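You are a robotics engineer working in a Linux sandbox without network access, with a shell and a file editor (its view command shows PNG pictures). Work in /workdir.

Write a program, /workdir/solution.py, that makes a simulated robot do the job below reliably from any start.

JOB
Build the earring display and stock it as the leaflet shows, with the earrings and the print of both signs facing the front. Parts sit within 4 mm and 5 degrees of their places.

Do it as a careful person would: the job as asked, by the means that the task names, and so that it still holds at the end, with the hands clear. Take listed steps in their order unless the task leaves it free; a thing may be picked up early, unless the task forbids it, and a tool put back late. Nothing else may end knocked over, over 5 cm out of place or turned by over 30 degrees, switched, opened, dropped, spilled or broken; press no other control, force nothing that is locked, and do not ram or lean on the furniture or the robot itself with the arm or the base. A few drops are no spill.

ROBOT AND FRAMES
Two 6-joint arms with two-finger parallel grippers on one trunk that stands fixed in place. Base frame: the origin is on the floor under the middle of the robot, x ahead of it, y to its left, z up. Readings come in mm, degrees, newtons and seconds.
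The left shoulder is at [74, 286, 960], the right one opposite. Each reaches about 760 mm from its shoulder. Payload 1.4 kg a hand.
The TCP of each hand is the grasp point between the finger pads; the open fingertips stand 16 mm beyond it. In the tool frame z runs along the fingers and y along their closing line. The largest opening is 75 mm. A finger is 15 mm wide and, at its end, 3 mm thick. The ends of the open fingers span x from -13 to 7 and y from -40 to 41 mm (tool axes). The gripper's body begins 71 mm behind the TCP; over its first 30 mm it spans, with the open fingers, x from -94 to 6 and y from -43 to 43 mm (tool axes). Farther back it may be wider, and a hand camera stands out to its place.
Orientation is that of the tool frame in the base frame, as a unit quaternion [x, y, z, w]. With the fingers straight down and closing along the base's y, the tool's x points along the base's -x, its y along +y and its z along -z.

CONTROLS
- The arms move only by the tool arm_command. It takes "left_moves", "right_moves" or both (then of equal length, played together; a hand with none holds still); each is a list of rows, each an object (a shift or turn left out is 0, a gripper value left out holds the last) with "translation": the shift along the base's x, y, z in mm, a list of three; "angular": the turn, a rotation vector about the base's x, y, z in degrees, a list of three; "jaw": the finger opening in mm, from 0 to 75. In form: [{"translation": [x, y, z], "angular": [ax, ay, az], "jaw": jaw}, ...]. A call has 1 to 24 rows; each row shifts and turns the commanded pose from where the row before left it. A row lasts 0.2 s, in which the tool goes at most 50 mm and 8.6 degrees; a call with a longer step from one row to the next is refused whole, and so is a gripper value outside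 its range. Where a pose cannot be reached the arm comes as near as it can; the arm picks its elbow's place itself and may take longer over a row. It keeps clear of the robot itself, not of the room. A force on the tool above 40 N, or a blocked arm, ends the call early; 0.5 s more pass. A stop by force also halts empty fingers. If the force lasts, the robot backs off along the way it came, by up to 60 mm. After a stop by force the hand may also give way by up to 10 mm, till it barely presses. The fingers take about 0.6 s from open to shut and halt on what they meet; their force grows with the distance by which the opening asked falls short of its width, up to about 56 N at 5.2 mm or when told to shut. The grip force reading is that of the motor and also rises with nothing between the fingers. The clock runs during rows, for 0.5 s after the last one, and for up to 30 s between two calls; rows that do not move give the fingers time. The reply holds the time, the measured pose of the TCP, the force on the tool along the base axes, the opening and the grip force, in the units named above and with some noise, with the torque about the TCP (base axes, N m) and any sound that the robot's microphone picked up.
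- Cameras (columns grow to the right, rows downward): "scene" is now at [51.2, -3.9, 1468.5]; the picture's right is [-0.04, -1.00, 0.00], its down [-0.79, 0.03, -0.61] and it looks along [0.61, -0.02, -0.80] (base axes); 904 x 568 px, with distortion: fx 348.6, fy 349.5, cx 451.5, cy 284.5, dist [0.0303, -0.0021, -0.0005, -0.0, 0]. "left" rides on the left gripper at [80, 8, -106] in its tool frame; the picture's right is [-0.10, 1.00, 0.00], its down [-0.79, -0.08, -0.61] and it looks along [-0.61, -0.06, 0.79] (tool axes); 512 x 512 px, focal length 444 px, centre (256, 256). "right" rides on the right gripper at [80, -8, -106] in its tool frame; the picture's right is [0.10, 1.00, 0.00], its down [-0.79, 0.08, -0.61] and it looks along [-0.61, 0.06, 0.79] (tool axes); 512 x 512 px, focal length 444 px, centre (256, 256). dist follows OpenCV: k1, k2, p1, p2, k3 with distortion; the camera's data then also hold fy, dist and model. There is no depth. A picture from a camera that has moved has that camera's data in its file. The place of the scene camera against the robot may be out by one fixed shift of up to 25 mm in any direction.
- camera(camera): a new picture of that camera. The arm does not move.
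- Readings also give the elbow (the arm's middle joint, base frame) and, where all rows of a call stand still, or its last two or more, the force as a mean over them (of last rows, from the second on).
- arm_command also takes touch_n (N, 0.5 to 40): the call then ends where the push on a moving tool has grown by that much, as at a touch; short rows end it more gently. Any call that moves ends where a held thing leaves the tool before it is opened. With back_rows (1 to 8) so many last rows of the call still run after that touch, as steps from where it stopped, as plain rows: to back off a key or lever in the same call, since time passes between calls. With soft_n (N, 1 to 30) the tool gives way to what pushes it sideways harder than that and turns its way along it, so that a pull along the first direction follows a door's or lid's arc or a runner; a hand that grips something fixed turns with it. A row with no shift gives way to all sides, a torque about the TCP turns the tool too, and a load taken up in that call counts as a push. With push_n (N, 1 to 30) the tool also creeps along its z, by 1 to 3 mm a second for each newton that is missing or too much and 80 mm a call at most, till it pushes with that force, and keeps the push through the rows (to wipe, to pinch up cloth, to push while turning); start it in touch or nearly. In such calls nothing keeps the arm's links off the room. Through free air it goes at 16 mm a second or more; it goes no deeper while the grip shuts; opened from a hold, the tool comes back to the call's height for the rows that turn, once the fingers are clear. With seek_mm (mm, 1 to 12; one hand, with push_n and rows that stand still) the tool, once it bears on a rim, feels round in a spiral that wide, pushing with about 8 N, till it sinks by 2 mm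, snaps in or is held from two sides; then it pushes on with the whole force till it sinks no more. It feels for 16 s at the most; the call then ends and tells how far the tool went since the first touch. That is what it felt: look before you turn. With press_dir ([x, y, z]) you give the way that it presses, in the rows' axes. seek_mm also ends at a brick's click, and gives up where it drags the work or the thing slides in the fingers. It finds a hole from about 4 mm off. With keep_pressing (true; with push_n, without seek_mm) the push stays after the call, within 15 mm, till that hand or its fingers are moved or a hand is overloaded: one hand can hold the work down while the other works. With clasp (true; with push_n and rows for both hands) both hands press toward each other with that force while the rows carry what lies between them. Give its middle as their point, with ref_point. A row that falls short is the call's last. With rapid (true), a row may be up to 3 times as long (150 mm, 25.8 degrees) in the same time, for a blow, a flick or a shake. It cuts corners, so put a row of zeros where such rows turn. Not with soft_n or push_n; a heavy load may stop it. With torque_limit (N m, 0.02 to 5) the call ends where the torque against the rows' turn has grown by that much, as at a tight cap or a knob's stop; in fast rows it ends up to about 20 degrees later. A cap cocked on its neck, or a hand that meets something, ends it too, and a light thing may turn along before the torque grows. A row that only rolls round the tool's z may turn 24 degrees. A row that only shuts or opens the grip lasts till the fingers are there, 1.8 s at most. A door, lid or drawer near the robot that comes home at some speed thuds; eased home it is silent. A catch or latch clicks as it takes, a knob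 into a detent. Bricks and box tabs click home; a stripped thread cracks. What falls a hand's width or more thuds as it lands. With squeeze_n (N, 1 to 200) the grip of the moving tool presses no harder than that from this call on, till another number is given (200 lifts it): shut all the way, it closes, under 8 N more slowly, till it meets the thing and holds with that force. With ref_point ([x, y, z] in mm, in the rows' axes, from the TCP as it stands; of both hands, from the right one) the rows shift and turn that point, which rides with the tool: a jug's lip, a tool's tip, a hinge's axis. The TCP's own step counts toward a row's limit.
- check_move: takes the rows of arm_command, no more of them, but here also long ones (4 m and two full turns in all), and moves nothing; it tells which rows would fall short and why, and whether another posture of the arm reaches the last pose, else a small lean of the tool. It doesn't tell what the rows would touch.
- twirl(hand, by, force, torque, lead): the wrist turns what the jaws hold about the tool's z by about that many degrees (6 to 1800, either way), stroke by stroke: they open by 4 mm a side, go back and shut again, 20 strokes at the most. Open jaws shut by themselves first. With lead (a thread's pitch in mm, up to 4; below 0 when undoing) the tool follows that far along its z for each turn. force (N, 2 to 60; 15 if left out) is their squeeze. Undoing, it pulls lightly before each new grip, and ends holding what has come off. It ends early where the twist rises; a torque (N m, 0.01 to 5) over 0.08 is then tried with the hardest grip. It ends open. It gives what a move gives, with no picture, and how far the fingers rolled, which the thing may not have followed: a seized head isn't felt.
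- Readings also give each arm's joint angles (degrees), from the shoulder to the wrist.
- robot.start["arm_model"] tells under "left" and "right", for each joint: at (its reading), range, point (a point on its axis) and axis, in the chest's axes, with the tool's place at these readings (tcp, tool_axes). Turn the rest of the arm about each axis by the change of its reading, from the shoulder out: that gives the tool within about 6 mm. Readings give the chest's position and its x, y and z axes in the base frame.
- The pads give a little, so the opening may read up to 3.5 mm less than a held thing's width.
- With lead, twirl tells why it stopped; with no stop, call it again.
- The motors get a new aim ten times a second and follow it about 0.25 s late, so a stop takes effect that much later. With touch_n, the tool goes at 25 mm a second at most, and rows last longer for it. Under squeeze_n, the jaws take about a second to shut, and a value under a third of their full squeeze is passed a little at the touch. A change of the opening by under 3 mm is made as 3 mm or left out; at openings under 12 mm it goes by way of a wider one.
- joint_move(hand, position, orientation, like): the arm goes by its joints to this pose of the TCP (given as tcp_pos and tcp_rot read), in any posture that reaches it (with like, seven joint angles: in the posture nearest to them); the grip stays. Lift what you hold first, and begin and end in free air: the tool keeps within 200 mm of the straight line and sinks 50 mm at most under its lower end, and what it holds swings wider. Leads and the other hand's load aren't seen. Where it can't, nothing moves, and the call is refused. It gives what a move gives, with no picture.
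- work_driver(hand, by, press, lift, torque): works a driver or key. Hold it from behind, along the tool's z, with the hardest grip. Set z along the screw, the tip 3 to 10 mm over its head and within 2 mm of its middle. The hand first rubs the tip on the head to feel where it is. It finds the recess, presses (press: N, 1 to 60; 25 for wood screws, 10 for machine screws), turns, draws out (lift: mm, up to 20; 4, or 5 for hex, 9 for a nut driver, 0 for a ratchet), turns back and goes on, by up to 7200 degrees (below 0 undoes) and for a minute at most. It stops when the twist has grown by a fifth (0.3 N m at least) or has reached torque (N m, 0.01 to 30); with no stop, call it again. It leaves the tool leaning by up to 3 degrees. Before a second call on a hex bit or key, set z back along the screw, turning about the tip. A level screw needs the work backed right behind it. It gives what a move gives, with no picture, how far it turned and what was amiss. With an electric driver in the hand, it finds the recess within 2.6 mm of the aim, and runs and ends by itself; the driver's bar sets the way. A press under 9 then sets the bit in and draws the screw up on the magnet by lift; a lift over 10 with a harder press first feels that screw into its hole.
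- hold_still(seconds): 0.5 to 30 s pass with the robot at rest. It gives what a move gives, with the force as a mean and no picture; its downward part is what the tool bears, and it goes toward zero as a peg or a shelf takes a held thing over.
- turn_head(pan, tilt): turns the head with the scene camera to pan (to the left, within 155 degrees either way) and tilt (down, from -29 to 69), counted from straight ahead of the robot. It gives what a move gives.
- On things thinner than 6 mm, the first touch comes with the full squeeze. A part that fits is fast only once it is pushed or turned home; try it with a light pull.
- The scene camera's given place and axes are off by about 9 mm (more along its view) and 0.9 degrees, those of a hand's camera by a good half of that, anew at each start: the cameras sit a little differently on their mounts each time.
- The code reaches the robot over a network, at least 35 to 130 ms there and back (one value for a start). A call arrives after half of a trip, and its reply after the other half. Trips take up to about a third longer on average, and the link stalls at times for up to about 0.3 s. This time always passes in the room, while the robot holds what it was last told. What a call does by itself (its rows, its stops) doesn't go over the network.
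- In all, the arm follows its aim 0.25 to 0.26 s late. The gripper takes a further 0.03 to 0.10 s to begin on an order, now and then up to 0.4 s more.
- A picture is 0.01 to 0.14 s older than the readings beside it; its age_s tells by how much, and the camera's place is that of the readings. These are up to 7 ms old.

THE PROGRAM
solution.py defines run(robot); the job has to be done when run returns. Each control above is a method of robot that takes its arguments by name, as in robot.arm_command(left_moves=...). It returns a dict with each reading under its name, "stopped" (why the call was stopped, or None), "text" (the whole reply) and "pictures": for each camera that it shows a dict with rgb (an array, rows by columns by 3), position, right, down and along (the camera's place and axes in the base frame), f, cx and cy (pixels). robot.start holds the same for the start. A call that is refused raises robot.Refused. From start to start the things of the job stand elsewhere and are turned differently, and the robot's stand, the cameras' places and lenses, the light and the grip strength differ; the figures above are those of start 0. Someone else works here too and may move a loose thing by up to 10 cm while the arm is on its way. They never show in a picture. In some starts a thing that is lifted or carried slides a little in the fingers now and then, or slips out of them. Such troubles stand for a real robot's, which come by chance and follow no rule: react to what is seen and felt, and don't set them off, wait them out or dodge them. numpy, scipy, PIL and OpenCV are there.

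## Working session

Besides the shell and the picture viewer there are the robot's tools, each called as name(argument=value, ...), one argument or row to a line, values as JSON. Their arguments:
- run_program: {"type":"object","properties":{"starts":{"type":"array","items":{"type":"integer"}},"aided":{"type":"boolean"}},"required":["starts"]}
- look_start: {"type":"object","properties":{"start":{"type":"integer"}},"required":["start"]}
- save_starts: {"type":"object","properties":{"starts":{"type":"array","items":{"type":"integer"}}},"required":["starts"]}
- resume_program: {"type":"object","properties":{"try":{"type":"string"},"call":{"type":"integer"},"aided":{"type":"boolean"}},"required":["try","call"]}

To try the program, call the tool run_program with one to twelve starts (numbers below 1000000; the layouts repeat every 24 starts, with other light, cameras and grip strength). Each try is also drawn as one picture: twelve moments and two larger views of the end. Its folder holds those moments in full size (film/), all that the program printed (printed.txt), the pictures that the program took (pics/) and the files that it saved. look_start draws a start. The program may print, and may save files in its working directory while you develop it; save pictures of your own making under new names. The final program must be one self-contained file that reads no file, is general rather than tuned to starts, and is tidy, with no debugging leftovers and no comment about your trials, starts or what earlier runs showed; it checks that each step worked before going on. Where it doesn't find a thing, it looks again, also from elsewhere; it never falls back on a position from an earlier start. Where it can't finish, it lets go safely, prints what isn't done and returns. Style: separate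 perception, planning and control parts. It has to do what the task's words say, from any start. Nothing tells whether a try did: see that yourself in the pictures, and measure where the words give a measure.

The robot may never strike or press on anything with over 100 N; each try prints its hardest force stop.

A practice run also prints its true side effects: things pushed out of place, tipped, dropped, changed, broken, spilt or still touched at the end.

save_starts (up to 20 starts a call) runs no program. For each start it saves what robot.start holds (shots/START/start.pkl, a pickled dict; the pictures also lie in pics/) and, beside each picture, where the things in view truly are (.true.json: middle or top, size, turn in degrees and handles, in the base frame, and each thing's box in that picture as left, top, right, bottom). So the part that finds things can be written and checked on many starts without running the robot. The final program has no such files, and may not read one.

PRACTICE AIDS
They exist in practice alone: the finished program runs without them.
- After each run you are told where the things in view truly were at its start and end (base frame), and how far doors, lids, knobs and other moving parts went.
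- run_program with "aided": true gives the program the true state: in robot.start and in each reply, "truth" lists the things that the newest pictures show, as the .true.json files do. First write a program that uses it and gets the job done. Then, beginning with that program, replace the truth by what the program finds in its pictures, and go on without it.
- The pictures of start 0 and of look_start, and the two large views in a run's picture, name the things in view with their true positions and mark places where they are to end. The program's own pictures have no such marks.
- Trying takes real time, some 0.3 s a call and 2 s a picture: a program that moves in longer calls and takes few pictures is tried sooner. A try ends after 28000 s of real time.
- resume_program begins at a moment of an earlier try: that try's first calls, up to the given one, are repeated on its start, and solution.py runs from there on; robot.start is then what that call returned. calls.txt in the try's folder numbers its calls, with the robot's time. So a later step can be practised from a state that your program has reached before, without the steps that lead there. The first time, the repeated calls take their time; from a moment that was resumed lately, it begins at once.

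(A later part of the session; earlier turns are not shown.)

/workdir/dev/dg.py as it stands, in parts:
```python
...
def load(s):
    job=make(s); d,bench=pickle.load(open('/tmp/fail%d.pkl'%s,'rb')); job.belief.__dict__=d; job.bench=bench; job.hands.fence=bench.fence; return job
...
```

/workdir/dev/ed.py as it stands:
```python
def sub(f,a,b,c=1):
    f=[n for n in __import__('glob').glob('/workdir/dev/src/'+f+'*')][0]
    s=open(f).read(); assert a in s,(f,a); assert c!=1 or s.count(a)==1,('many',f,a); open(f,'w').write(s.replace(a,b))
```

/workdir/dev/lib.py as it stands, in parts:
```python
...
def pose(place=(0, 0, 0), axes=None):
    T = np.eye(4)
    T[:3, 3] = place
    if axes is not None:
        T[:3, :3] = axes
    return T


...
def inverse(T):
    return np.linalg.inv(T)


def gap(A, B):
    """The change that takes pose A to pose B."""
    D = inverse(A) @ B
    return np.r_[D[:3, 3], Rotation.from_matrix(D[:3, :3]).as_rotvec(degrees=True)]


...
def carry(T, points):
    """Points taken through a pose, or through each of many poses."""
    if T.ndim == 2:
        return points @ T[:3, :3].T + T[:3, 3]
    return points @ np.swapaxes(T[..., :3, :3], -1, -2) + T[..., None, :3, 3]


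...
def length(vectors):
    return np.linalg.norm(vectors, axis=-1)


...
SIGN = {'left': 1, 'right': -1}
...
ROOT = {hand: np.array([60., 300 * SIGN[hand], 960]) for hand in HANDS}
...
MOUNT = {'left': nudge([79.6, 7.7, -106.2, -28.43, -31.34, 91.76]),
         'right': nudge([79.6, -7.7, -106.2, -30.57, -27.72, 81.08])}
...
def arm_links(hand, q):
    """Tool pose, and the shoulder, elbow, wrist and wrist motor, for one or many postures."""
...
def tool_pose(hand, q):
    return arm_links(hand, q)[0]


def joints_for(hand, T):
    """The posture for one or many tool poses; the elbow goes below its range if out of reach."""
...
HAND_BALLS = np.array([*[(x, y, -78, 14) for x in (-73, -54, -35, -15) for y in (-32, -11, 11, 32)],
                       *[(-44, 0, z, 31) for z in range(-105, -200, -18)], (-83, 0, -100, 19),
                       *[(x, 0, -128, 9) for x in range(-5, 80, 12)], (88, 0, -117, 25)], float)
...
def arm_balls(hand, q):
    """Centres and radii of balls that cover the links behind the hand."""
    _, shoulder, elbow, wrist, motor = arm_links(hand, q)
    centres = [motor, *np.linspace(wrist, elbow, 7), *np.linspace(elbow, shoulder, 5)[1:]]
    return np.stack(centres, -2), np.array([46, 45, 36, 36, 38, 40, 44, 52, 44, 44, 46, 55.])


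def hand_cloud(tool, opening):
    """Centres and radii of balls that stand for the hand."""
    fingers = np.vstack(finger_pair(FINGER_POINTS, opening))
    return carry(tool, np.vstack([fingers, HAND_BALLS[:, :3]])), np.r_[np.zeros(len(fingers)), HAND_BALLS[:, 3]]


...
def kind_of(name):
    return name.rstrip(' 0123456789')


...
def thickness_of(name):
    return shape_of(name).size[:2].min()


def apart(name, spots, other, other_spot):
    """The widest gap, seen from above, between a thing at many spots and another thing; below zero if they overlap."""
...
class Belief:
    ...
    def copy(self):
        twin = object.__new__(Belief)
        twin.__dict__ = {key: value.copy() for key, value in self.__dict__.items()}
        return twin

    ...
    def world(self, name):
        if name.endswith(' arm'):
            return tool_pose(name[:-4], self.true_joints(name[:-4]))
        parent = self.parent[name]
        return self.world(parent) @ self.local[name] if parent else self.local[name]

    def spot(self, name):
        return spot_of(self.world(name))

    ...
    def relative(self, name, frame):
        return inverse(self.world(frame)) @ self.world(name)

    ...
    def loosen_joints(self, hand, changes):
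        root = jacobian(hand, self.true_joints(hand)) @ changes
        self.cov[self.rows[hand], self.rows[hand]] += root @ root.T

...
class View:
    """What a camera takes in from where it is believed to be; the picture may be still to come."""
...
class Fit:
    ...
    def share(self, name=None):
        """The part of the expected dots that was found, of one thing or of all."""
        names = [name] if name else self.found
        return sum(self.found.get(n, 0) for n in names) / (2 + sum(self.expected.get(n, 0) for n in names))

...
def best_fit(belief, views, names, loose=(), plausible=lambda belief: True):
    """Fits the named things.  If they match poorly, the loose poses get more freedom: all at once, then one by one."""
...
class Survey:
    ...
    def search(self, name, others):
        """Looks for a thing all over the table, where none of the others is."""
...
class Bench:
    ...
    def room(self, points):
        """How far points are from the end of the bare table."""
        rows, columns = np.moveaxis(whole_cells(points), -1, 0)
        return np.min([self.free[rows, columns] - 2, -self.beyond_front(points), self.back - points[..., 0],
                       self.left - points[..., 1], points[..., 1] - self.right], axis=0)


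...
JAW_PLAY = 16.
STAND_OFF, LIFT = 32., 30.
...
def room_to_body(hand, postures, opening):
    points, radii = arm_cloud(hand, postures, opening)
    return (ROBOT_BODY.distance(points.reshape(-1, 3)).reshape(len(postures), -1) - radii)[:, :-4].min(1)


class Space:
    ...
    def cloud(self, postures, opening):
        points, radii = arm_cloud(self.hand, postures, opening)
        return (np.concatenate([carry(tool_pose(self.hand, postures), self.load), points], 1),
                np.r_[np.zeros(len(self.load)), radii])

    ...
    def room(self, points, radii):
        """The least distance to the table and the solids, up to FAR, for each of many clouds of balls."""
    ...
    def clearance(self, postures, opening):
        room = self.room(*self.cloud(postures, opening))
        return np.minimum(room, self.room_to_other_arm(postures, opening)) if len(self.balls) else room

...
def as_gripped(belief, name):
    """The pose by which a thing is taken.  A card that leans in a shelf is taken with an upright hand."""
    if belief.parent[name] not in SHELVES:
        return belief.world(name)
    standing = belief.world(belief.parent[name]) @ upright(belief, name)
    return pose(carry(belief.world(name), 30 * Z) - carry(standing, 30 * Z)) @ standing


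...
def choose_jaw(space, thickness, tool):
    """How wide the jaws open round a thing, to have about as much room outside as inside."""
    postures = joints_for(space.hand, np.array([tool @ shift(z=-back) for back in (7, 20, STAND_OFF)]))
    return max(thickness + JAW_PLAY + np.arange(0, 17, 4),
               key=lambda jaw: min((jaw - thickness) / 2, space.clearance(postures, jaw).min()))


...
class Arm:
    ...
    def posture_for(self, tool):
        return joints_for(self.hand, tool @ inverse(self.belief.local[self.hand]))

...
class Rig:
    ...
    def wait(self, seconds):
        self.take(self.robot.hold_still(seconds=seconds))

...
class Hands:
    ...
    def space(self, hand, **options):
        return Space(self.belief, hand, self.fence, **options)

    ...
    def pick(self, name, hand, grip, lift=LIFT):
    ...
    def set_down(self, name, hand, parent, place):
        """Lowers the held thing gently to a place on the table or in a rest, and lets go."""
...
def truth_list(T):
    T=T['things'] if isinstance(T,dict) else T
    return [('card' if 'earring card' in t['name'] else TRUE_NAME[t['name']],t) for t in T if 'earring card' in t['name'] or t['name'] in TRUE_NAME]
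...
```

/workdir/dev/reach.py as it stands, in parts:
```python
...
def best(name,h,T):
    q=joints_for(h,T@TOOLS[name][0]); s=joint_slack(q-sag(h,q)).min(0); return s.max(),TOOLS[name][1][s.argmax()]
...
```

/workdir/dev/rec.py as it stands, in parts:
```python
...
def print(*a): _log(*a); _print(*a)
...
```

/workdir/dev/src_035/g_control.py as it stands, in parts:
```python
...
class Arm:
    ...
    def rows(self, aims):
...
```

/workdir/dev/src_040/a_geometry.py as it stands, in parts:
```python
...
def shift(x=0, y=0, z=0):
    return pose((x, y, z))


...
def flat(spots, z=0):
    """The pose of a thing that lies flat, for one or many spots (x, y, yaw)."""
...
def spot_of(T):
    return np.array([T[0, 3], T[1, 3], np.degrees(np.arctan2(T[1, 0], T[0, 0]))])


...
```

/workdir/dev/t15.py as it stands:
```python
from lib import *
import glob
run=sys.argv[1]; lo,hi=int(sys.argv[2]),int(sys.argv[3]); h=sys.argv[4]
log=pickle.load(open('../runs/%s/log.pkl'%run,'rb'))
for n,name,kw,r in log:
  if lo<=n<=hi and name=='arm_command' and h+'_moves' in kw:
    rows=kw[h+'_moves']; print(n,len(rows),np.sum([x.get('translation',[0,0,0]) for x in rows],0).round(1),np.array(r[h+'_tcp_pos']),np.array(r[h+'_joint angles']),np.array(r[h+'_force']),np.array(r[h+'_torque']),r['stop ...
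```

```bash
cd /workdir/dev; cat > t17.py <<'E'
from lib import *
log=pickle.load(open('../runs/040_start41/log.pkl','rb'))
for n,name,kw,r in log:
  if n in (154,155,157,158,162,163,164,165,171,172,182,183,198,199):
    print(n,name,r.get('time'),r.get('left_tcp_pos'),r.get('left_joint angles'),[(p['position'],p['along']) for p in r.get('pictures',{}).values()])
print([r for n,name,kw,r in log if n==165][0].keys())
E
python3 t17.py
cat > t18.py <<'E'
from lib import *
import glob
# drift between the last arm reply and the following picture's camera place
for run in sorted(glob.glob('../runs/040*')+glob.glob('../runs/038*')):
  log=pickle.load(open(run+'/log.pkl','rb')); last=None; out=[]
  for n,name,kw,r in log:
    if 'left_tcp_pos' in r and name!='camera': last=r
    if name=='camera' and kw['camera']!='scene':
      h=kw['camera']; p=r['pictures'][h]; T=pose(last[h+'_tcp_pos'],Rotation.from_quat(last[h+'_tcp_rot']).as_matrix())
      out.append((n,*carry(inverse(T),np.array(p['position'],float))*(1,SIGN[h],1)))
  out=np.array(out); d=length(out[:,1:]-np.median(out[:,1:],0)); print(run,len(d),np.percentile(d,[50,90,99,100]),[(int(a),round(b,1)) for a,b in zip(out[d>2.5,0],d[d>2.5])][:12])
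E
python3 t18.py
```

```text
154 arm_command 225.7 [729.0, 204.9, 796.3] [11.7, 68.4, 0.0, 59.1, -6.2, 107.1, 8.3] []
155 camera None None None [(array([597.6, 195.9, 780.1]), array([0.99, 0.06, 0.13]))]
157 arm_command 227.8 [739.9, 204.7, 796.4] [11.7, 71.4, 0.0, 53.4, -4.1, 107.8, 8.1] []
158 camera None None None [(array([608.4, 195. , 778.6]), array([0.99, 0.07, 0.15]))]
162 arm_command 231.8 [762.0, 206.0, 791.2] [11.1, 80.2, 0.0, 37.0, 2.9, 107.3, 8.2] []
163 camera None None None [(array([630.6, 195.7, 771.8]), array([0.99, 0.07, 0.16]))]
164 arm_command 233.9 [728.9, 201.8, 800.5] [12.2, 68.1, 0.0, 59.1, -6.3, 108.1, 8.3] []
165 camera None None None [(array([595.5, 192.8, 780.4]), array([0.99, 0.07, 0.14]))]
171 arm_command 249.8 [728.7, 203.3, 790.3] [12.1, 69.8, 0.0, 57.1, -4.5, 108.2, 8.7] []
172 camera None None None [(array([596.9, 192.9, 775.8]), array([0.99, 0.07, 0.12]))]
182 arm_command 259.3 [726.8, 201.3, 793.4] [12.3, 68.5, 0.0, 59.6, -6.8, 108.1, 8.1] []
183 camera None None None [(array([593.1, 192.9, 774.8]), array([0.99, 0.06, 0.13]))]
198 arm_command 282.4 [726.4, 200.3, 792.4] [12.4, 68.6, 0.0, 59.8, -7.2, 108.5, 8.4] []
199 camera None None None [(array([592.7, 191.4, 772.9]), array([0.99, 0.07, 0.13]))]
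dict_keys(['stopped', 'text', 'taken', 'truth', 'pictures'])
../runs/038_start25 8 [0.44 0.68 0.69 0.7 ] []
../runs/038_start30 428 [0.48 0.83 1.3  1.67] []
../runs/038_start34 101 [0.44 0.89 1.16 1.3 ] []
../runs/038_start35 836 [0.73 1.16 1.58 1.82] []
../runs/038_start41 129 [0.62 0.93 1.32 4.05] [(162, np.float64(4.0))]
../runs/040_start25 103 [0.55 1.13 1.75 2.43] []
../runs/040_start34 474 [0.46 0.82 1.29 1.47] []
../runs/040_start41 58 [0.53 0.99 3.74 3.92] [(165, np.float64(3.6)), (183, np.float64(3.5)), (199, np.float64(3.9))]
../runs/040_start5 485 [0.5  1.06 1.35 1.68] []
```

```bash
cd /workdir/dev; cat rf.py; sed -n 150,296p src/d_vision.py
```

```text
from lib import *
import glob
from PIL import Image
def load(run,n):
    run=glob.glob('../runs/%s*'%run)[0]
    B=object.__new__(Belief); B.__dict__=pickle.load(open('%s/b%04d.pkl'%(run,n),'rb')); B.cov=B.cov.astype(float)
    subjects,names,share,count=pickle.load(open('%s/n%04d.pkl'%(run,n),'rb')); views=[]
    for k in range(n-count+1,n+1):
        f=glob.glob('%s/raw%04d_*.png'%(run,k))[0]; views.append(View(B,f[:-4].split('_')[-1],np.array(Image.open(f).convert('RGB'))))
    return B,views,list(subjects),[str(n) for n in names]
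if __name__=='__main__':
    B,views,subjects,names=load(sys.argv[1],int(sys.argv[2])); ims=[]
    print([B.spread(n,views[0].frame) for n in subjects])
    for k in (1,1,2,4):
        b=B.copy(); b.cov=b.cov*k*k; t=time.time(); f=best_fit(b,views,names); print(k,'%.2f %.1f %.2fs'%(f.share(),f.surprise,time.time()-t),[gap(B.relative(n,views[0].frame),f.belief.relative(n,views[0].frame)) for n in subjects]); ims+=[draw_fit(v,[f],1) for v in views]
    save_sheet(ims,4)
    """The change of state that puts most dots on picture edges.

    A beam search: one dot after another is paired with each picture edge near it, or with none.
    Each pairing narrows the guess, and guesses are ranked by how well all dots could still fit.
    """
    some = np.argsort(RANDOM.exponential(size=len(moves)) / spots.vote)[:220]
    moves, offset, strength = moves[some], offset[some].astype(np.float32), strength[some].astype(np.float32)
    sizes, ways = np.linalg.eigh(moves.T @ moves / len(moves))
    ways = ways.T[-np.clip((sizes > .15 ** 2).sum(), 1, 16):]
    moves = (moves @ ways.T).astype(np.float32)
    pairs = (moves[:, :, None] * moves[:, None]).reshape(len(moves), -1)
    mean, cov = np.zeros((1, len(ways)), np.float32), np.eye(len(ways), dtype=np.float32)[None]
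    # A dot is a good one to pair if its neighbours on the same edge see picture edges at the same offsets.
    alike = np.exp(-.5 * (offset[:, None, :, None] - offset[None, :, None]) ** 2 / 2) * strength[None, :, None]
    fellows = spots.edge[some][:, None] == spots.edge[some]
    backing = strength * (alike.max(3) * fellows[..., None]).sum(1) / (1 + fellows.sum(1))[:, None]
    fresh = np.ones(len(moves))
    for _ in range(2 * len(ways) + 4):
        variance = cov.reshape(len(cov), -1) @ pairs.T
        appeal = np.sqrt(variance[:20].mean(0)) * backing.max(1) * fresh
        k = appeal.argmax()
        if variance[:20, k].mean() < .5:
            break
        fresh[fellows[k]] *= .5
        fresh[k] = 0
        spread = variance[:, k] + .5
        gain = cov @ moves[k] / spread[:, None]
        miss = offset[k] - (mean @ moves[k])[:, None]
        guess, peak = np.nonzero((miss ** 2 < 12 * spread[:, None]) & (strength[k] > .15) & (spread[:, None] > 1.2))
        narrowed = cov - gain[:, :, None] * gain[:, None] * spread[:, None, None]
        mean = np.concatenate([mean, mean[guess] + gain[guess] * miss[guess, peak][:, None]])
        cov = np.concatenate([cov, narrowed[guess]])
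        variance = (cov.reshape(len(cov), -1) @ pairs.T).clip(0)[..., None] + 1
        fit = strength * np.exp(-.5 * (offset - (mean @ moves.T)[..., None]) ** 2 / variance) / variance ** .25
        merit = fit.max(2).mean(1) - .002 * (mean ** 2).sum(1)
        best = np.argsort(-merit)[:beam]
        mean, cov = mean[best], cov[best]
    return mean[0] @ ways


class Fit:
    """The belief corrected by pictures, and for each thing how many of its dots lie on picture edges."""

    def __init__(self, belief, dots_in):
        self.belief, self.found, self.expected, self.surprise = belief, {}, {}, 0
        root = belief.cov_root()
        state, trial = np.zeros(root.shape[1]), belief
        for narrowing in (1, .15, 0):
            spots = dots_in(trial)
            if len(spots.owner) < 6:
                return
            moves = spots.by_state @ root
            doubt = narrowing * np.percentile(length(moves), 80)
            offset, strength = spots.peaks(int(np.clip(3 + 3 * doubt, 4, 120)))
            step = narrowing * search_change(narrowing * moves, spots, offset, strength) if doubt > .8 else 0 * state
            for blur in (1.5, 1, .7, .7):
                miss = offset - (moves @ step)[:, None]
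                trust = strength * np.exp(-.5 * (miss / blur) ** 2)
                miss, trust = miss[np.arange(len(miss)), trust.argmax(1)], trust.max(1)
                # An edge that shows only here and there is more likely chance.
                wholeness = np.bincount(spots.edge, trust)[spots.edge] / spots.fellows
                weight = spots.weight * trust * np.minimum(1, 2 * wholeness)
                information = moves.T * weight @ moves + np.eye(len(state))
                step = step + np.linalg.solve(information, moves.T @ (weight * miss) - state - step)
            state = state + step
            trial = belief.changed(root @ state)
        trial.cov = root @ np.linalg.solve(information, root.T)
        self.belief, self.spots, self.trust, self.surprise = trial, spots, trust, length(state)
        for name in set(spots.owner):
            votes = spots.vote * (spots.owner == name)
            self.found[name], self.expected[name] = votes @ trust, votes.sum()
            # A hand's own camera sees what it holds edge-on, and cannot outvote the other one.
            afar = votes * (spots.camera != belief.parent[name])
            if afar.sum() > 10:
                self.found[name] = min(self.found[name], afar @ trust * votes.sum() / afar.sum())

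    def share(self, name=None):
        """The part of the expected dots that was found, of one thing or of all."""
        names = [name] if name else self.found
        return sum(self.found.get(n, 0) for n in names) / (2 + sum(self.expected.get(n, 0) for n in names))

    def merit(self):
        shares = [self.share(name) for name in self.found if self.expected[name] > 12]
        return (2 * self.share() + min(shares, default=self.share())) / 3


def loosened(belief, names, freedom):
    """The belief with more doubt about some poses, each in the ways that it can move."""
    trial = belief.copy()
    for name in names:
        if name in HANDS:
            trial.loosen(name, freedom * TOOL_SPREAD)
        elif belief.parent[name] in HANDS:
            trial.allow_slip(name, 1.5 * freedom)
            trial.allow_slide(name, freedom ** 2)
        elif belief.parent[name] == 'table':
            trial.loosen(name, freedom * lying(1.5, .6))
        else:
            trial.loosen(name, 2 * freedom * np.array(SHIFTINESS[kind_of(name)]))
    return trial


def best_fit(belief, views, names, loose=(), plausible=lambda belief: True):
    """Fits the named things.  If they match poorly, the loose poses get more freedom: all at once, then one by one."""
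    def fitted(trial, names):
        fit = Fit(trial, lambda guess: dots_of_things(guess, views, names))
        if not (plausible(fit.belief) and all(fit.belief.within_fingers(name) for name in names)):
            fit.found.clear()
        return fit

    best = fitted(belief, names)
    for freedom in (1, 2.5, 0, 2.5):
        if best.merit() < .64:
            fit = fitted(loosened(belief, loose, freedom), names)
            best = fit if fit.merit() > best.merit() + .03 else best
    for name in loose:
        if best.share() > .35 and best.expected.get(name, 0) > 12 and best.share(name) < .66:
            alone = fitted(loosened(best.belief, [name], 4), [name])
            if alone.share() > best.share(name) + .06:
                best = max(best, fitted(loosened(alone.belief, loose, .3), names), key=Fit.merit)
    return best


def upright(belief, card, lean=0):
    """A card's pose in its shelf; it may lean to the front by an angle."""
    depth = SLOT_DEPTH['card']
    place = shift(np.sign(belief.local[card][0, 3]) * CARD_X, 0, SHAPES['shelf'].size[2] - depth)
    return place @ turn_about(depth / 2 * Z, X, lean)


def lean_sensitivity(belief, cards):
    return np.array([belief.sensitivity(card, belief.parent[card])[3] for card in cards])


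def card_lean(belief, views, card):
    """How far a card leans to the front in its slot, which the belief takes in.  None if the pictures do not tell."""
    results, spread = [], [.7, .3, .3, .7, .2, .5]
    for lean in np.linspace(-CARD_LEAN, CARD_LEAN, 7):
        trial = belief.copy()
        trial.put(card, belief.parent[card], upright(belief, card, lean), spread)
        fit = Fit(trial, lambda guess: dots_of_things(guess, views, [card]))
        results.append((fit.share() - .01 * fit.surprise ** 2, gap(upright(belief, card), fit.belief.local[card])[3]))
    share, lean = max(results)
    if share < max([.35] + [rival for rival, other in results if abs(other - lean) > 3.2]) + .1:
        return None
    belief.put(card, belief.parent[card], upright(belief, card, lean), spread)
    return lean
```

```bash
cd /workdir/dev; cat > t19.py <<'E'
from lib import *
import rf
log=pickle.load(open('../runs/040_start41/log.pkl','rb'))
for n in (155,158,163,165,172,181,183,199):
  B,views,subjects,names=rf.load('040_start41',n); best=None
  for k in range(8):
    b=B.copy(); b.loosen_joints('left',np.diag([.3,1.5,1.5,3,.5,.5])); f=best_fit(b,views,names)
    if best is None or f.share()>best.share(): best=f
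  g=best.belief; d=g.relative('left camera','side rest')[:3,3]-B.relative('left camera','side rest')[:3,3]
  t=[r for m,_,_,r in log if m==n][0]['truth']; sh=[(x['centre'],x['yaw'],x['tilt']) for k,x in truth_list(t) if k in('shelf','side')]
  print(n,'%.2f'%best.share(),B.world('side rest')[:3,:3]@d,gap(B.relative('left','side rest'),g.relative('left','side rest')),g.relative('left camera','side rest')[:3,3],sh)
E
python3 t19.py; ls ../runs/040_start41/film; grep -n "" ../runs/040_start41/calls.txt | sed -n '155,166p' | cut -c1-150
```

```text
155 0.74 [-1.16  2.62  1.26] [-0.88  1.61 -1.72  0.55 -0.1   0.02] [  24.81 -192.64   49.26] [([771.0, 293.0, 851.0], -85.0, 0), ([779.0, 213.0, 851.0], -85.0, 0), ([429.0, 273.0, 746.0], 82.0, 0), ([544.0, 294.0, 746.0], -95.0, 0), ([490.0, 378.0, 746.0], -89.0, 0)]
158 0.72 [-0.67  0.45  0.32] [ 0.07  0.35 -0.67  0.03  0.04  0.06] [  26.43 -182.44   47.85] [([771.0, 293.0, 851.0], -85.0, 0), ([779.0, 213.0, 851.0], -85.0, 0), ([429.0, 273.0, 746.0], 82.0, 0), ([544.0, 294.0, 746.0], -95.0, 0), ([490.0, 378.0, 746.0], -89.0, 0)]
163 0.76 [-4.74  1.11  0.08] [ 1.83  1.54 -4.26 -0.05 -0.01  0.  ] [  25.92 -164.85   40.75] [([771.0, 293.0, 851.0], -85.0, 0), ([779.0, 213.0, 851.0], -85.0, 0), ([429.0, 273.0, 746.0], 82.0, 0), ([544.0, 294.0, 746.0], -95.0, 0), ([490.0, 378.0, 746.0], -89.0, 0)]
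165 0.73 [ -7.31   2.68 -10.78] [16.76  3.21  1.   -0.34  2.04  0.43] [  22.71 -202.5    40.95] [([771.0, 293.0, 851.0], -85.0, 0), ([779.0, 213.0, 851.0], -85.0, 0), ([429.0, 273.0, 746.0], 82.0, 0), ([544.0, 294.0, 746.0], -95.0, 0), ([490.0, 378.0, 746.0], -89.0, 0)]
172 0.73 [1.66 0.01 1.04] [-1.72 -0.1   0.98  0.02 -0.02 -0.04] [  27.93 -193.45   44.84] [([771.0, 293.0, 851.0], -85.0, 0), ([779.0, 213.0, 851.0], -85.0, 0), ([429.0, 273.0, 746.0], 82.0, 0), ([544.0, 294.0, 746.0], -95.0, 0), ([490.0, 378.0, 746.0], -89.0, 0)]
181 0.75 [-4.73  1.07  0.38] [ 1.44  1.51 -4.47 -0.   -0.06 -0.07] [  25.69 -165.23   41.98] [([771.0, 293.0, 851.0], -85.0, 0), ([779.0, 213.0, 851.0], -85.0, 0), ([429.0, 273.0, 746.0], 82.0, 0), ([544.0, 294.0, 746.0], -95.0, 0), ([490.0, 378.0, 746.0], -89.0, 0)]
183 0.68 [-13.73   4.4  -15.97] [26.52  4.87 -0.85 -0.38  3.2   0.79] [  20.1  -211.04   29.53] [([771.0, 293.0, 851.0], -85.0, 0), ([779.0, 213.0, 851.0], -85.0, 0), ([429.0, 273.0, 746.0], 82.0, 0), ([544.0, 294.0, 746.0], -95.0, 0), ([490.0, 378.0, 746.0], -89.0, 0)]
199 0.32 [-16.09  10.57 -10.14] [26.7   9.67 -2.4   0.04  5.44  1.48] [  14.74 -214.5    33.43] [([771.0, 293.0, 851.0], -85.0, 0), ([779.0, 213.0, 851.0], -85.0, 0), ([429.0, 273.0, 746.0], 82.0, 0), ([533.0, 296.0, 746.0], -101.0, 0), ([490.0, 378.0, 746.0], -89.0, 0)]
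00_0s.png
01_17s.png
02_44s.png
03_68s.png
04_89s.png
05_112s.png
06_135s.png
07_172s.png
08_202s.png
09_240s.png
10_282s.png
11_292s.png
155:155 225.8 s camera
156:156 227.0 s arm_command
157:157 227.8 s arm_command
158:158 227.8 s camera
159:159 229.3 s arm_command
160:160 230.2 s arm_command
161:161 231.0 s arm_command
162:162 231.8 s arm_command
163:163 231.9 s camera
164:164 233.9 s arm_command
165:165 234.0 s camera
166:166 240.3 s arm_command
```

```bash
cd /workdir/runs; grep -n -B4 -A2 'Trying' 040_start34/say.txt | cut -c1-190; grep -n -B3 -A3 'Trying' 040_start5/say.txt | cut -c1-190; grep -c STAND 040_start34/say.txt 040_start5/say.txt; grep -h LEANS 040_start34/say.txt 040_start5/say.txt | cut -c1-150; cd ../dev; python3 - <<'E'
import pickle
log=pickle.load(open('../runs/040_start34/log.pkl','rb'))
for n,name,kw,r in log:
    if 'out of reach' in r.get('text',''):
        h='left' if 'left_moves' in kw else 'right'; print(n,h,len(kw[h+'_moves']),r[h+'_tcp_pos'],r[h+'_joint angles'],r['text'][:260].replace('\n',' | '))
E
```

```text
145-551     DONE T[334,42,813]/-91/0
146-551 INSTALL card 5 right 3.63 1 [4.1,0.,62.1] [-0.3,-0.,-1.]
147-559 close 34.00 [-0.5,-0.5,-0.7,-0.2,-0.2,0.4]
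148-562 held 1.00 [0.4,-0.,1.6,-0.,-0.3,0.]
149:Trying again: a pose is out of reach.
150:Trying again: a pose is out of reach.
151:Trying again: a pose is out of reach.
152-594     high [-6.6,-5.6,30.2] [-5.6,-5.9,40.7] [-0.7,10.9,0.4] lean [-0.1,0.2]
153-597     catch17 [-2.8,-3.1,11.9] [-1.9,-3.5,21.9] [-0.1,10.4,0.4] lean [0.,0.2]
--
162-631 held 1.00 [1.4,-0.,-0.5,-0.,0.3,0.]
163-636     high [-8.2,-1.2,37.3] [-6.8,-0.3,49.1] [0.1,13.6,-1.1] lean [0.,0.]
164-639   look 0.51 s3.0 price=0.40/50 base=0.25/115 BAD
165-639     catch17 [-6.6,-2.,18.8] [-5.1,-1.9,30.9] [-0.2,14.,-0.2] lean [0.1,-0.]
166:Trying again: the price is not seen over its place.
167:Trying again: a pose is out of reach.
168-657     high [-10.,-0.8,37.6] [-8.6,-1.5,49.4] [0.3,13.7,0.7] lean [0.3,0.3]
169-660     catch17 [-3.2,-2.7,16.8] [-1.8,-1.8,28.2] [-0.3,13.2,-1.1] lean [0.4,0.6]
68-272     DONE [-1.,1.,-0.] [-1.1,1.2,-0.1] [0.3,0.,0.1] -0.31 T[370,46,786]/-91/0
69-272 INSTALL shelf 1 left 4.41 -1 [-2.1,0.,17.7] [0.1,0.,-1.]
70-276   look 0.00 s0.0 shelf 1=0.00/80 BAD
71:Trying again: the shelf 1 is not where it was.
72-   search shelf 1 0.76 [439. 287.  84.]
73-280 INSTALL shelf 1 left 4.51 -1 [-2.1,0.,17.7] [0.1,0.,-1.]
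74-286 close 64.00 [0.,0.,0.7,-0.1,-0.1,0.1]
040_start34/say.txt:8
040_start5/say.txt:8
749 LEANS [5.7, 0.1, -6.1, 5.7, 5.6, 5.9] ['/6', '/0', '/6', '/6', '/6', '/6']
1010 LEANS [6.4, 0.6, 1.5, 0.2, 4.4, 6.1] ['/6', '/0', '/1', '/0', '/4', '/6']
1127 LEANS [4.1, 0.5, -0.0, 0.3, 4.0, 3.5] ['/3', '/0', '/0', '/0', '/4', '/3']
717 LEANS [5.7, 5.5, 5.7, 5.9, 6.0, 5.8] ['/6', '/6', '/6', '/6', '/6', '/6']
1029 LEANS [0.4, 0.7, 0.0, 6.1, 2.2, 6.0] ['/0', '/0', '/0', '/6', '/2', '/6']
1130 LEANS [0.3, 0.2, 0.2, 0.1, 2.4, 3.3] ['/0', '/0', '/0', '/0', '/2', '/3']
565 left 5 [206.9, 166.0, 899.4] [52.9, -52.7, 0.0, 161.2, 28.5, 110.0, 29.7] time: 786.9 | left_tcp_pos: [206.9, 166.0, 899.4] | left_tcp_rot: [0.122, 0.911, -0.117, 0.377] | left_force: [2.9, 0.1, 1.9] | left_torque: [-0.08, -0.03, -0.13] | left_opening: 75.0 | left_gripper_force: 0.0 | left_joint angles: [52.9, -52.7, 0.0, 161.2, 28.5, 110.0, 29.7
574 left 19 [182.8, 195.5, 952.1] [60.6, -40.6, 0.0, 139.6, 59.4, 117.7, 33.7] time: 812.6 | left_tcp_pos: [182.8, 195.5, 952.1] | left_tcp_rot: [0.178, 0.938, 0.026, 0.297] | left_force: [1.8, -1.6, 1.4] | left_torque: [0.02, 0.05, -0.06] | left_opening: 75.0 | left_gripper_force: 0.0 | left_joint angles: [60.6, -40.6, 0.0, 139.6, 59.4, 117.7, 33.7] | 
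583 left 22 [197.4, 258.2, 977.3] [39.9, -41.5, 0.0, 133.6, 67.5, 113.2, 13.2] time: 837.5 | left_tcp_pos: [197.4, 258.2, 977.3] | left_tcp_rot: [0.189, 0.946, 0.099, 0.243] | left_force: [2.4, 2.6, -0.5] | left_torque: [-0.03, -0.04, -0.09] | left_opening: 75.0 | left_gripper_force: 0.1 | left_joint angles: [39.9, -41.5, 0.0, 133.6, 67.5, 113.2, 13.2
648 left 14 [253.2, 313.1, 929.7] [-25.8, -24.4, 0.0, 138.1, 50.2, 62.5, -6.3] time: 985.6 | left_tcp_pos: [253.2, 313.1, 929.7] | left_tcp_rot: [-0.13, 0.953, -0.188, 0.196] | left_force: [0.9, 1.9, 1.7] | left_torque: [0.05, 0.07, 0.04] | left_opening: 75.0 | left_gripper_force: 0.0 | left_joint angles: [-25.8, -24.4, 0.0, 138.1, 50.2, 62.5, -6.3] | l
```

```bash
cd /workdir/dev; python3 - <<'E'
import pickle,re
from lib import *
log=pickle.load(open('../runs/040_start34/log.pkl','rb'))
for n,name,kw,r in log:
    if 'out of reach' in r.get('text',''): print(n,[l for l in r['text'].split('\n') if 'reach' in l])
E
python3 t15.py 040_start34 548 594 left | cut -c1-130;  python3 t15.py 040_start34 628 656 left | cut -c1-130; grep -l "out of reach" ../runs/03[4-8]*/say.txt ../runs/03[4-8]*/printed.txt
```

```text
565 ["left hand out of reach, approached as far as the arm can: row 4 (row 4: the arm would meet the robot's body; short by 3.0 mm and 1.0 degrees)"]
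574 ["left hand out of reach, approached as far as the arm can: row 13 (row 13: the arm would meet the robot's body; short by 16.0 mm and 5.0 degrees)"]
583 ["left hand out of reach, approached as far as the arm can: row 13 (row 13: the arm would meet the robot's body; short by 14.0 mm and 7.0 degrees)"]
648 ["left hand out of reach, approached as far as the arm can: row 8 (row 8: the arm would meet the robot's body; short by 12.0 mm and 3.0 degrees)"]
565 5 [  5.4  44.8 -15.6] [206.9 166.  899.4] [ 52.9 -52.7   0.  161.2  28.5 110.   29.7] [2.9 0.1 1.9] [-0.08 -0.03 -0.13]  OOR
567 19 [ -1.4 319.  101.2] [205.6 486.4 995.7] [-52.7  -7.2   0.  106.9  70.4  88.8  -1. ] [ 0.4 -0.4 -0.7] [0.08 0.02 0.07]  
574 19 [  -2.1 -316.9 -103.4] [182.8 195.5 952.1] [ 60.6 -40.6   0.  139.6  59.4 117.7  33.7] [ 1.8 -1.6  1.4] [ 0.02  0.05 -0.06]
576 14 [ 22.7 289.5  48.5] [206.  482.5 997.7] [-52.4  -8.3   0.  107.4  70.5  88.5  -0.4] [-0.7 -3.3 -2.5] [0.02 0.03 0.07]  
583 22 [  -1.3 -329.7 -120.9] [197.4 258.2 977.3] [ 39.9 -41.5   0.  133.6  67.5 113.2  13.2] [ 2.4  2.6 -0.5] [-0.03 -0.04 -0.09]
585 14 [  8.1 226.8  23.3] [204.3 484.5 997.7] [-52.8  -7.8   0.  106.9  70.8  88.6  -0.8] [-0.7 -2.4 -2. ] [0.04 0.05 0.06]  
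592 19 [  -0.7 -351.8 -122.6] [206.  133.1 878.2] [ 48.9 -38.8   0.  160.6  19.  100.   41.3] [-0.1  0.6  1.4] [0.03 0.06 0.02]  
632 14 [ -3.  350.4 125.1] [202.8 483.2 998.1] [-52.9  -8.1   0.  107.   71.1  88.5  -0.8] [-0.8 -2.2 -1.3] [0.05 0.02 0.1 ]  
634 24 [ -85.1 -362.3  -83.4] [117.8 121.7 920.3] [ 82.9 -63.8   0.  159.9  44.6 116.7  85.8] [ 2.4 -1.   0. ] [-0.03  0.01 -0.05]
642 23 [ 85.2 357.1  78.1] [201.3 480.3 999. ] [-52.9  -8.4   0.  107.2  71.7  88.3  -1.3] [-0.7  1.4  2.6] [0.  0.1 0. ]  
648 14 [   0.5 -279.6 -107.1] [253.2 313.1 929.7] [-25.8 -24.4   0.  138.1  50.2  62.5  -6.3] [0.9 1.9 1.7] [0.05 0.07 0.04]  OOR
650 9 [-53.1 173.3  71.6] [201.3 482.3 999.3] [-53.8  -8.5   0.  107.2  71.4  87.3  -2.1] [-0.4 -2.2 -1.8] [ 0.01 -0.04 -0.05]  
655 15 [   6.  -234.7 -104.5] [207.4 253.3 897.3] [-17.6 -21.7   0.  146.4  55.4  47.8 -44.4] [0.6 0.6 0.9] [0.06 0.08 0.  ]  
../runs/036_start40/say.txt
../runs/036_start40/printed.txt
```

```bash
cd /workdir/dev; cat > t20.py <<'E'
from lib import *
import glob,re
good=[];bad=[]
for run in sorted(glob.glob('../runs/03[4-8]*')+glob.glob('../runs/040*')):
  try: log=pickle.load(open(run+'/log.pkl','rb'))
  except Exception: continue
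  for n,name,kw,r in log:
    if name!='arm_command': continue
    h='left' if 'left_moves' in kw else 'right'; rows=kw[h+'_moves']
    T=pose(r[h+'_tcp_pos'],Rotation.from_quat(r[h+'_tcp_rot']).as_matrix())
    m=re.search(r'row (\d+): the arm would meet the robot.s body; short by ([\d.]+)',r['text'])
    if m: bad.append((run[-11:],n,h,joints_for(h,T),float(m[2]))); continue
    if r['stopped'] or 'out of reach' in r['text']: continue
    for row in rows[::-1]:
      if T[0,3]<330: good.append((h,joints_for(h,T)))
      if 'translation' not in row: break
      T=pose(T[:3,3]-row['translation'],Rotation.from_rotvec(row['angular'],degrees=True).as_matrix().T@T[:3,:3])
def feats(h,q):
  p,rad=hand_cloud(tool_pose(h,q),75); l,lr=arm_balls(h,q); _,sh,el,wr,mo=arm_links(h,q)
  P=np.vstack([p,l[:3]]); R=np.r_[rad,lr[:3]]
  cyl=np.hypot(length(P[:,:2]-ROOT[h][:2]),(P[:,2]-960).clip(0))-R
  up=cdist(p,np.linspace(sh,el,12)).min(1)-rad
  return np.array([cyl.min(),up.min(),room_to_body(h,q[None],75)[0],q[2],q[1],np.hypot(el[0],abs(el[1])),el[0],el[1]*SIGN[h]]),P[cyl.argmin()]
for run,n,h,q,s in bad: print(run,n,h,q.round(),s,*feats(h,q))
G=np.array([feats(h,q)[0] for h,q in good]); print(len(G)); print(np.percentile(G,[0,.1,.5,1,5],axis=0))
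for k in G[:,0].argsort()[:12]: print(good[k][0],good[k][1].round(),*feats(*good[k]))
E
python3 t20.py
```

```text
036_start40 716 left [  9. -28. 142.  42. -23.  -3.] 13.0 [ 57.09  39.92 110.72 141.89 -28.23 286.59 -43.52 283.27] [136.16 286.93 987.72]
040_start34 565 left [-53. -53. 161.  29.  20. -30.] 3.0 [ 62.05  57.68  40.04 161.1  -52.65 454.55 -54.77 451.23] [ 69.54 213.47 917.04]
040_start34 574 left [-61. -41. 140.  59.  28. -34.] 16.0 [ 53.86  41.95  51.64 139.55 -40.66 432.74 -14.53 432.5 ] [  49.65  232.89 1000.11]
040_start34 583 left [-40. -42. 134.  68.  23. -13.] 14.0 [ 58.19  28.04 101.31 133.62 -41.53 403.78 -58.93 399.46] [  67.89  282.75 1041.  ]
040_start34 648 left [ 26. -24. 138.  50. -27.   6.] 12.0 [ 54.89  36.7   95.72 138.11 -24.39 261.98 -20.13 261.2 ] [ 125.46  320.78 1000.82]
6943
[[ 47.89  31.87   6.17  47.79 -63.78 187.01 -94.63  73.98]
 [ 60.77  42.48   9.31  56.39 -58.63 191.4  -83.18  78.48]
 [ 72.48  56.34  16.37  62.29 -48.09 203.69 -63.01 106.37]
 [ 81.08  60.95  21.59  67.58 -39.   206.97 -50.96 124.92]
 [121.67  76.45  39.56  82.16 -24.97 230.32 -16.23 162.13]]
left [ 18. -22. 146.  55. -42.  44.] [ 47.89  33.88  54.24 146.37 -21.64 277.03 -13.78 276.68] [110.13 352.91 942.58]
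left [ 18. -21. 146.  56. -42.  44.] [ 48.64  33.98  55.71 145.92 -21.48 276.69 -12.93 276.39] [110.41 353.69 944.69]
left [ 19. -21. 145.  56. -40.  43.] [ 50.85  34.71  60.25 144.54 -20.98 275.77 -10.4  275.57] [111.2  355.97 951.01]
left [ 16. -21. 143.  56. -42.  41.] [ 52.69  35.25  68.62 143.12 -20.96 280.13 -11.68 279.89] [119.29 350.2  955.48]
left [ 22. -20. 141.  57. -37.  39.] [ 55.63  38.54  70.66 141.48 -19.88 274.11  -4.8  274.07] [112.8  360.72 965.04]
left [  5.  -9. 131.  81.   8. -53.] [ 57.7   44.51  48.56 131.47  -8.74 300.8   39.95 298.14] [116.26 312.78 930.65]
left [-58. -39. 138.  59.  27. -34.] [ 60.18  47.42  58.07 138.44 -38.58 423.   -16.63 422.68] [  55.77  226.29 1002.48]
left [-38. -40. 133.  67.  23. -14.] [ 60.81  31.87 103.29 132.9  -40.02 396.87 -57.67 392.65] [  71.11  277.56 1042.07]
left [ 12. -27. 141.  42. -21.  -4.] [ 61.42  44.39 112.83 140.73 -27.17 282.57 -38.53 279.93] [139.99 289.88 991.12]
left [ 28. -23. 136.  50. -27.   6.] [ 61.64  42.72 100.6  136.48 -23.33 261.15 -14.89 260.73] [ 129.52  325.99 1004.7 ]
left [ 24. -19. 138.  58. -34.  36.] [ 61.81  44.87  77.48 138.42 -18.81 273.02   0.75 273.02] [114.25 365.06 978.94]
left [  5.  -8. 131.  80.   8. -54.] [ 61.94  49.06  48.19 131.18  -8.08 301.5   42.99 298.42] [120.66 312.55 928.05]
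```

```bash
cd /workdir/dev; sed -n 176,319p src/b_models.py | grep -n -i -E "STEP|TENON|NOTCH|POST|SIDE_" | head -30; cat > t21.py <<'E'
from lib import *
import glob
for run in sorted(glob.glob('../runs/040*')+glob.glob('../runs/03[68]*')):
  log=pickle.load(open(run+'/log.pkl','rb')); last=None; out=[]
  for n,name,kw,r in log:
    if 'left_tcp_pos' in r and name!='camera': last=r
    if name=='camera' and kw['camera']!='scene':
      h=kw['camera']; p=r['pictures'][h]; T=pose(last[h+'_tcp_pos'],Rotation.from_quat(last[h+'_tcp_rot']).as_matrix())
      out.append(length(p['position']-(T@MOUNT[h])[:3,3]))
  print(run,len(out),np.percentile(out,[50,90,99,100]),(np.array(out)>2.5).sum())
E
python3 t21.py
```

```text
64:SIDE_X, SIDE_Y, PRICE_Y, CARD_X = 85., 17., -80., 37.
65:STEP_FRONT = (-72, -29.4, 13.1, 53.1)
66:STEP_TOP = (31.8, 73.8, 115.8)
67:TENON_Y, TENON_LENGTH, TENON_HEIGHT = (-52, -9.6, 32.8), 14.8, 12.
68:NOTCH_Y, NOTCH_WIDTH, NOTCH_FLOOR, POST_TOP = 63.3, 6.5, 199.5, 215.
72:def stepped_side():
74:    for front, back, top, middle in zip(STEP_FRONT, STEP_FRONT[1:], STEP_TOP, TENON_Y):
75:        a, b, tip = middle - TENON_LENGTH / 2, middle + TENON_LENGTH / 2, top + TENON_HEIGHT
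78:    front, a, b = STEP_FRONT[3], NOTCH_Y - NOTCH_WIDTH / 2, NOTCH_Y + NOTCH_WIDTH / 2
79:    outline += [(front, POST_TOP), (a, POST_TOP), (a, NOTCH_FLOOR), (b, NOTCH_FLOOR), (b, POST_TOP),
80:                (72, POST_TOP), (72, 0)]
81:    boxes += [((-3, front, 0), (3, 72, NOTCH_FLOOR)), ((-3, front, 0), (3, a, POST_TOP)),
82:              ((-3, b, 0), (3, 72, POST_TOP))]
87:    a, b, outline = SIDE_X - HALVING_WIDTH / 2, SIDE_X + HALVING_WIDTH / 2, []
97:SLOTS = {'base': [(-SIDE_X, SIDE_Y, 7, 146), (SIDE_X, SIDE_Y, 7, 146), (0, PRICE_Y, 52, 3)],
98:         'shelf': [(-SIDE_X, 0, 7, 17), (SIDE_X, 0, 7, 17), (-CARD_X, 0, 57, 3), (CARD_X, 0, 57, 3)]}
102:    'side': stepped_side(),
../runs/036_start24 216 [0.72 1.   1.33 2.22] 0
../runs/036_start40 536 [0.75 1.02 1.3  1.6 ] 0
../runs/036_start41 17 [0.53 0.69 0.85 0.87] 0
../runs/036_start56 658 [0.64 0.95 1.46 1.69] 0
../runs/038_start25 8 [0.7  1.   1.02 1.02] 0
../runs/038_start30 428 [0.61 0.9  1.48 1.77] 0
../runs/038_start34 101 [0.74 1.   1.16 1.21] 0
../runs/038_start35 836 [0.93 1.23 1.63 2.11] 0
../runs/038_start41 129 [0.64 0.97 1.29 3.79] 1
../runs/040_start25 103 [0.73 0.98 1.84 2.32] 0
../runs/040_start34 474 [0.69 0.96 1.19 1.5 ] 0
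../runs/040_start41 58 [0.67 1.04 3.41 3.59] 3
../runs/040_start5 485 [0.74 0.96 1.26 1.45] 0
```

```bash
cd /workdir/dev; python3 - <<'E'
from ed import sub
sub('g_c', """        change = gap(here, tool)
        steps = int(max(length(change[:3]) / pace, length(change[3:]) / (pace / 3))) + 1
""", """        change, swing = gap(here, tool), np.abs(self.posture_for(tool) - self.joints)
        # An outstretched arm swings its heavy links a long way for a short move, and overshoots if that goes fast.
        steps = int(max(length(change[:3]), 3 * length(change[3:]), 7 * swing[1], 3.2 * swing[2]) / pace) + 1
""")
sub('g_c', """        return View(self.belief, hand, self.robot.camera(camera=hand)['pictures'][hand]['rgb'])""",
"""        \"\"\"A picture from a hand's camera; it is taken again if the arm has moved on since it was last read.\"\"\"
        for _ in range(3):
            picture = self.robot.camera(camera=hand)['pictures'][hand]
            if length(picture['position'] - (self.tool_reading[hand] @ MOUNT[hand])[:3, 3]) < 2.4:
                break
            self.wait(.8)
        return View(self.belief, hand, picture['rgb'])""")
sub('f_p', "(-12, 36), (-16, 49))]", "(-12, 36), (-16, 49), (-16, 61))]")
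sub('f_p', """class Space:
""", """def room_to_own_arm(hand, postures):
    \"\"\"How far the hand's camera keeps from the pedestal and the upper link of its own arm.\"\"\"
    tool, shoulder, elbow, _, _ = arm_links(hand, postures)
    camera = carry(tool, HAND_BALLS[-1:, :3])[:, 0]
    to_pedestal = length(camera - np.linspace(ROOT[hand] - 110 * Z, ROOT[hand], 5)[:, None]).min(0)
    return np.minimum(to_pedestal - 88, length(camera - np.linspace(shoulder, elbow, 9)).min(0) - 68)


class Space:
""")
sub('f_p', """        room = self.room(*self.cloud(postures, opening))
""", """        room = np.minimum(self.room(*self.cloud(postures, opening)), room_to_own_arm(self.hand, postures))
""")
sub('f_p', """def fetching(belief, name, grips):
    \"\"\"The tool poses on the way of picking a thing up, each with the play of the jaws there.\"\"\"
    tools = as_gripped(belief, name) @ grips
    return [(tools, JAW_PLAY), (tools @ shift(z=-STAND_OFF), JAW_PLAY), (shift(z=LIFT) @ tools, 0)]
""", """def least_play(name):
    \"\"\"A shelf cannot be knocked over, so the jaws may pass closer by it.\"\"\"
    return JAW_PLAY / 2 if kind_of(name) == 'shelf' else JAW_PLAY


def fetching(belief, name, grips):
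    \"\"\"The tool poses on the way of picking a thing up, each with the play of the jaws there.\"\"\"
    tools, play = as_gripped(belief, name) @ grips, least_play(name)
    return [(tools, play), (tools @ shift(z=-STAND_OFF), play), (shift(z=LIFT) @ tools, 0)]
""")
sub('f_p', """def choose_jaw(space, thickness, tool):
    \"\"\"How wide the jaws open round a thing, to have about as much room outside as inside.\"\"\"
    postures = joints_for(space.hand, np.array([tool @ shift(z=-back) for back in (7, 20, STAND_OFF)]))
    return max(thickness + JAW_PLAY + np.arange(0, 17, 4),
               key=lambda jaw: min((jaw - thickness) / 2, space.clearance(postures, jaw).min()))
""", """def choose_jaw(space, name, tool):
    \"\"\"How wide the jaws open round a thing, to have about as much room outside as inside.\"\"\"
    postures = joints_for(space.hand, np.array([tool @ shift(z=-back) for back in (7, 20, STAND_OFF)]))
    return thickness_of(name) + max(np.arange(least_play(name), 2 * JAW_PLAY + 1, 4), key=lambda play: min(
        play / 2, space.clearance(postures, thickness_of(name) + play).min()))
""")
sub('h_s', "alone=True), thickness_of(name), tool)", "alone=True), name, tool)")
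sub('j_j', """                    hands.pick(name, hand, grip)
                    hands.set_down(name, hand, 'table', flat(spot))
""", """                    # The pictures on the way correct the belief; the spot keeps its place by its neighbour.
                    neighbour = min(neighbours(belief, name), key=lambda other: apart(name, spot, other, belief.spot(other)))
                    place = inverse(belief.local[neighbour]) @ flat(spot)
                    hands.pick(name, hand, grip)
                    hands.set_down(name, hand, 'table', flat(spot_of(belief.local[neighbour] @ place)))
""")
E
grep -n "def length" -A3 src/a_geometry.py; grep -n "def carry" -A4 src/a_geometry.py; grep -n "== 'table'" src/*.py; grep -n "choose_jaw\|set_down\|def pick" fake.py
```

```text
111:def length(vectors):
112-    return np.linalg.norm(vectors, axis=-1)
113-
114-
79:def carry(T, points):
80-    """Points taken through a pose, or through each of many poses."""
81-    if T.ndim == 2:
82-        return points @ T[:3, :3].T + T[:3, 3]
83-    return points @ np.swapaxes(T[..., :3, :3], -1, -2) + T[..., None, :3, 3]
src/d_vision.py:245:        elif belief.parent[name] == 'table':
src/e_survey.py:29:    return sorted([name for name in SHELVES if belief.parent.get(name) == 'table'],
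src/e_survey.py:163:        lying_about = [name for name in LOOSE_THINGS if belief.parent.get(name, 'table') == 'table']
src/f_workplace.py:93:    others = [name for name in belief.things() if belief.parent[name] == 'table' and name != 'base']
src/f_workplace.py:145:        if belief.parent[other] == 'table' and other not in (name, 'base'):
src/h_skills.py:182:        arm.glide(tool(8), free=parent == 'table')
src/h_skills.py:186:        if parent == 'table':
```

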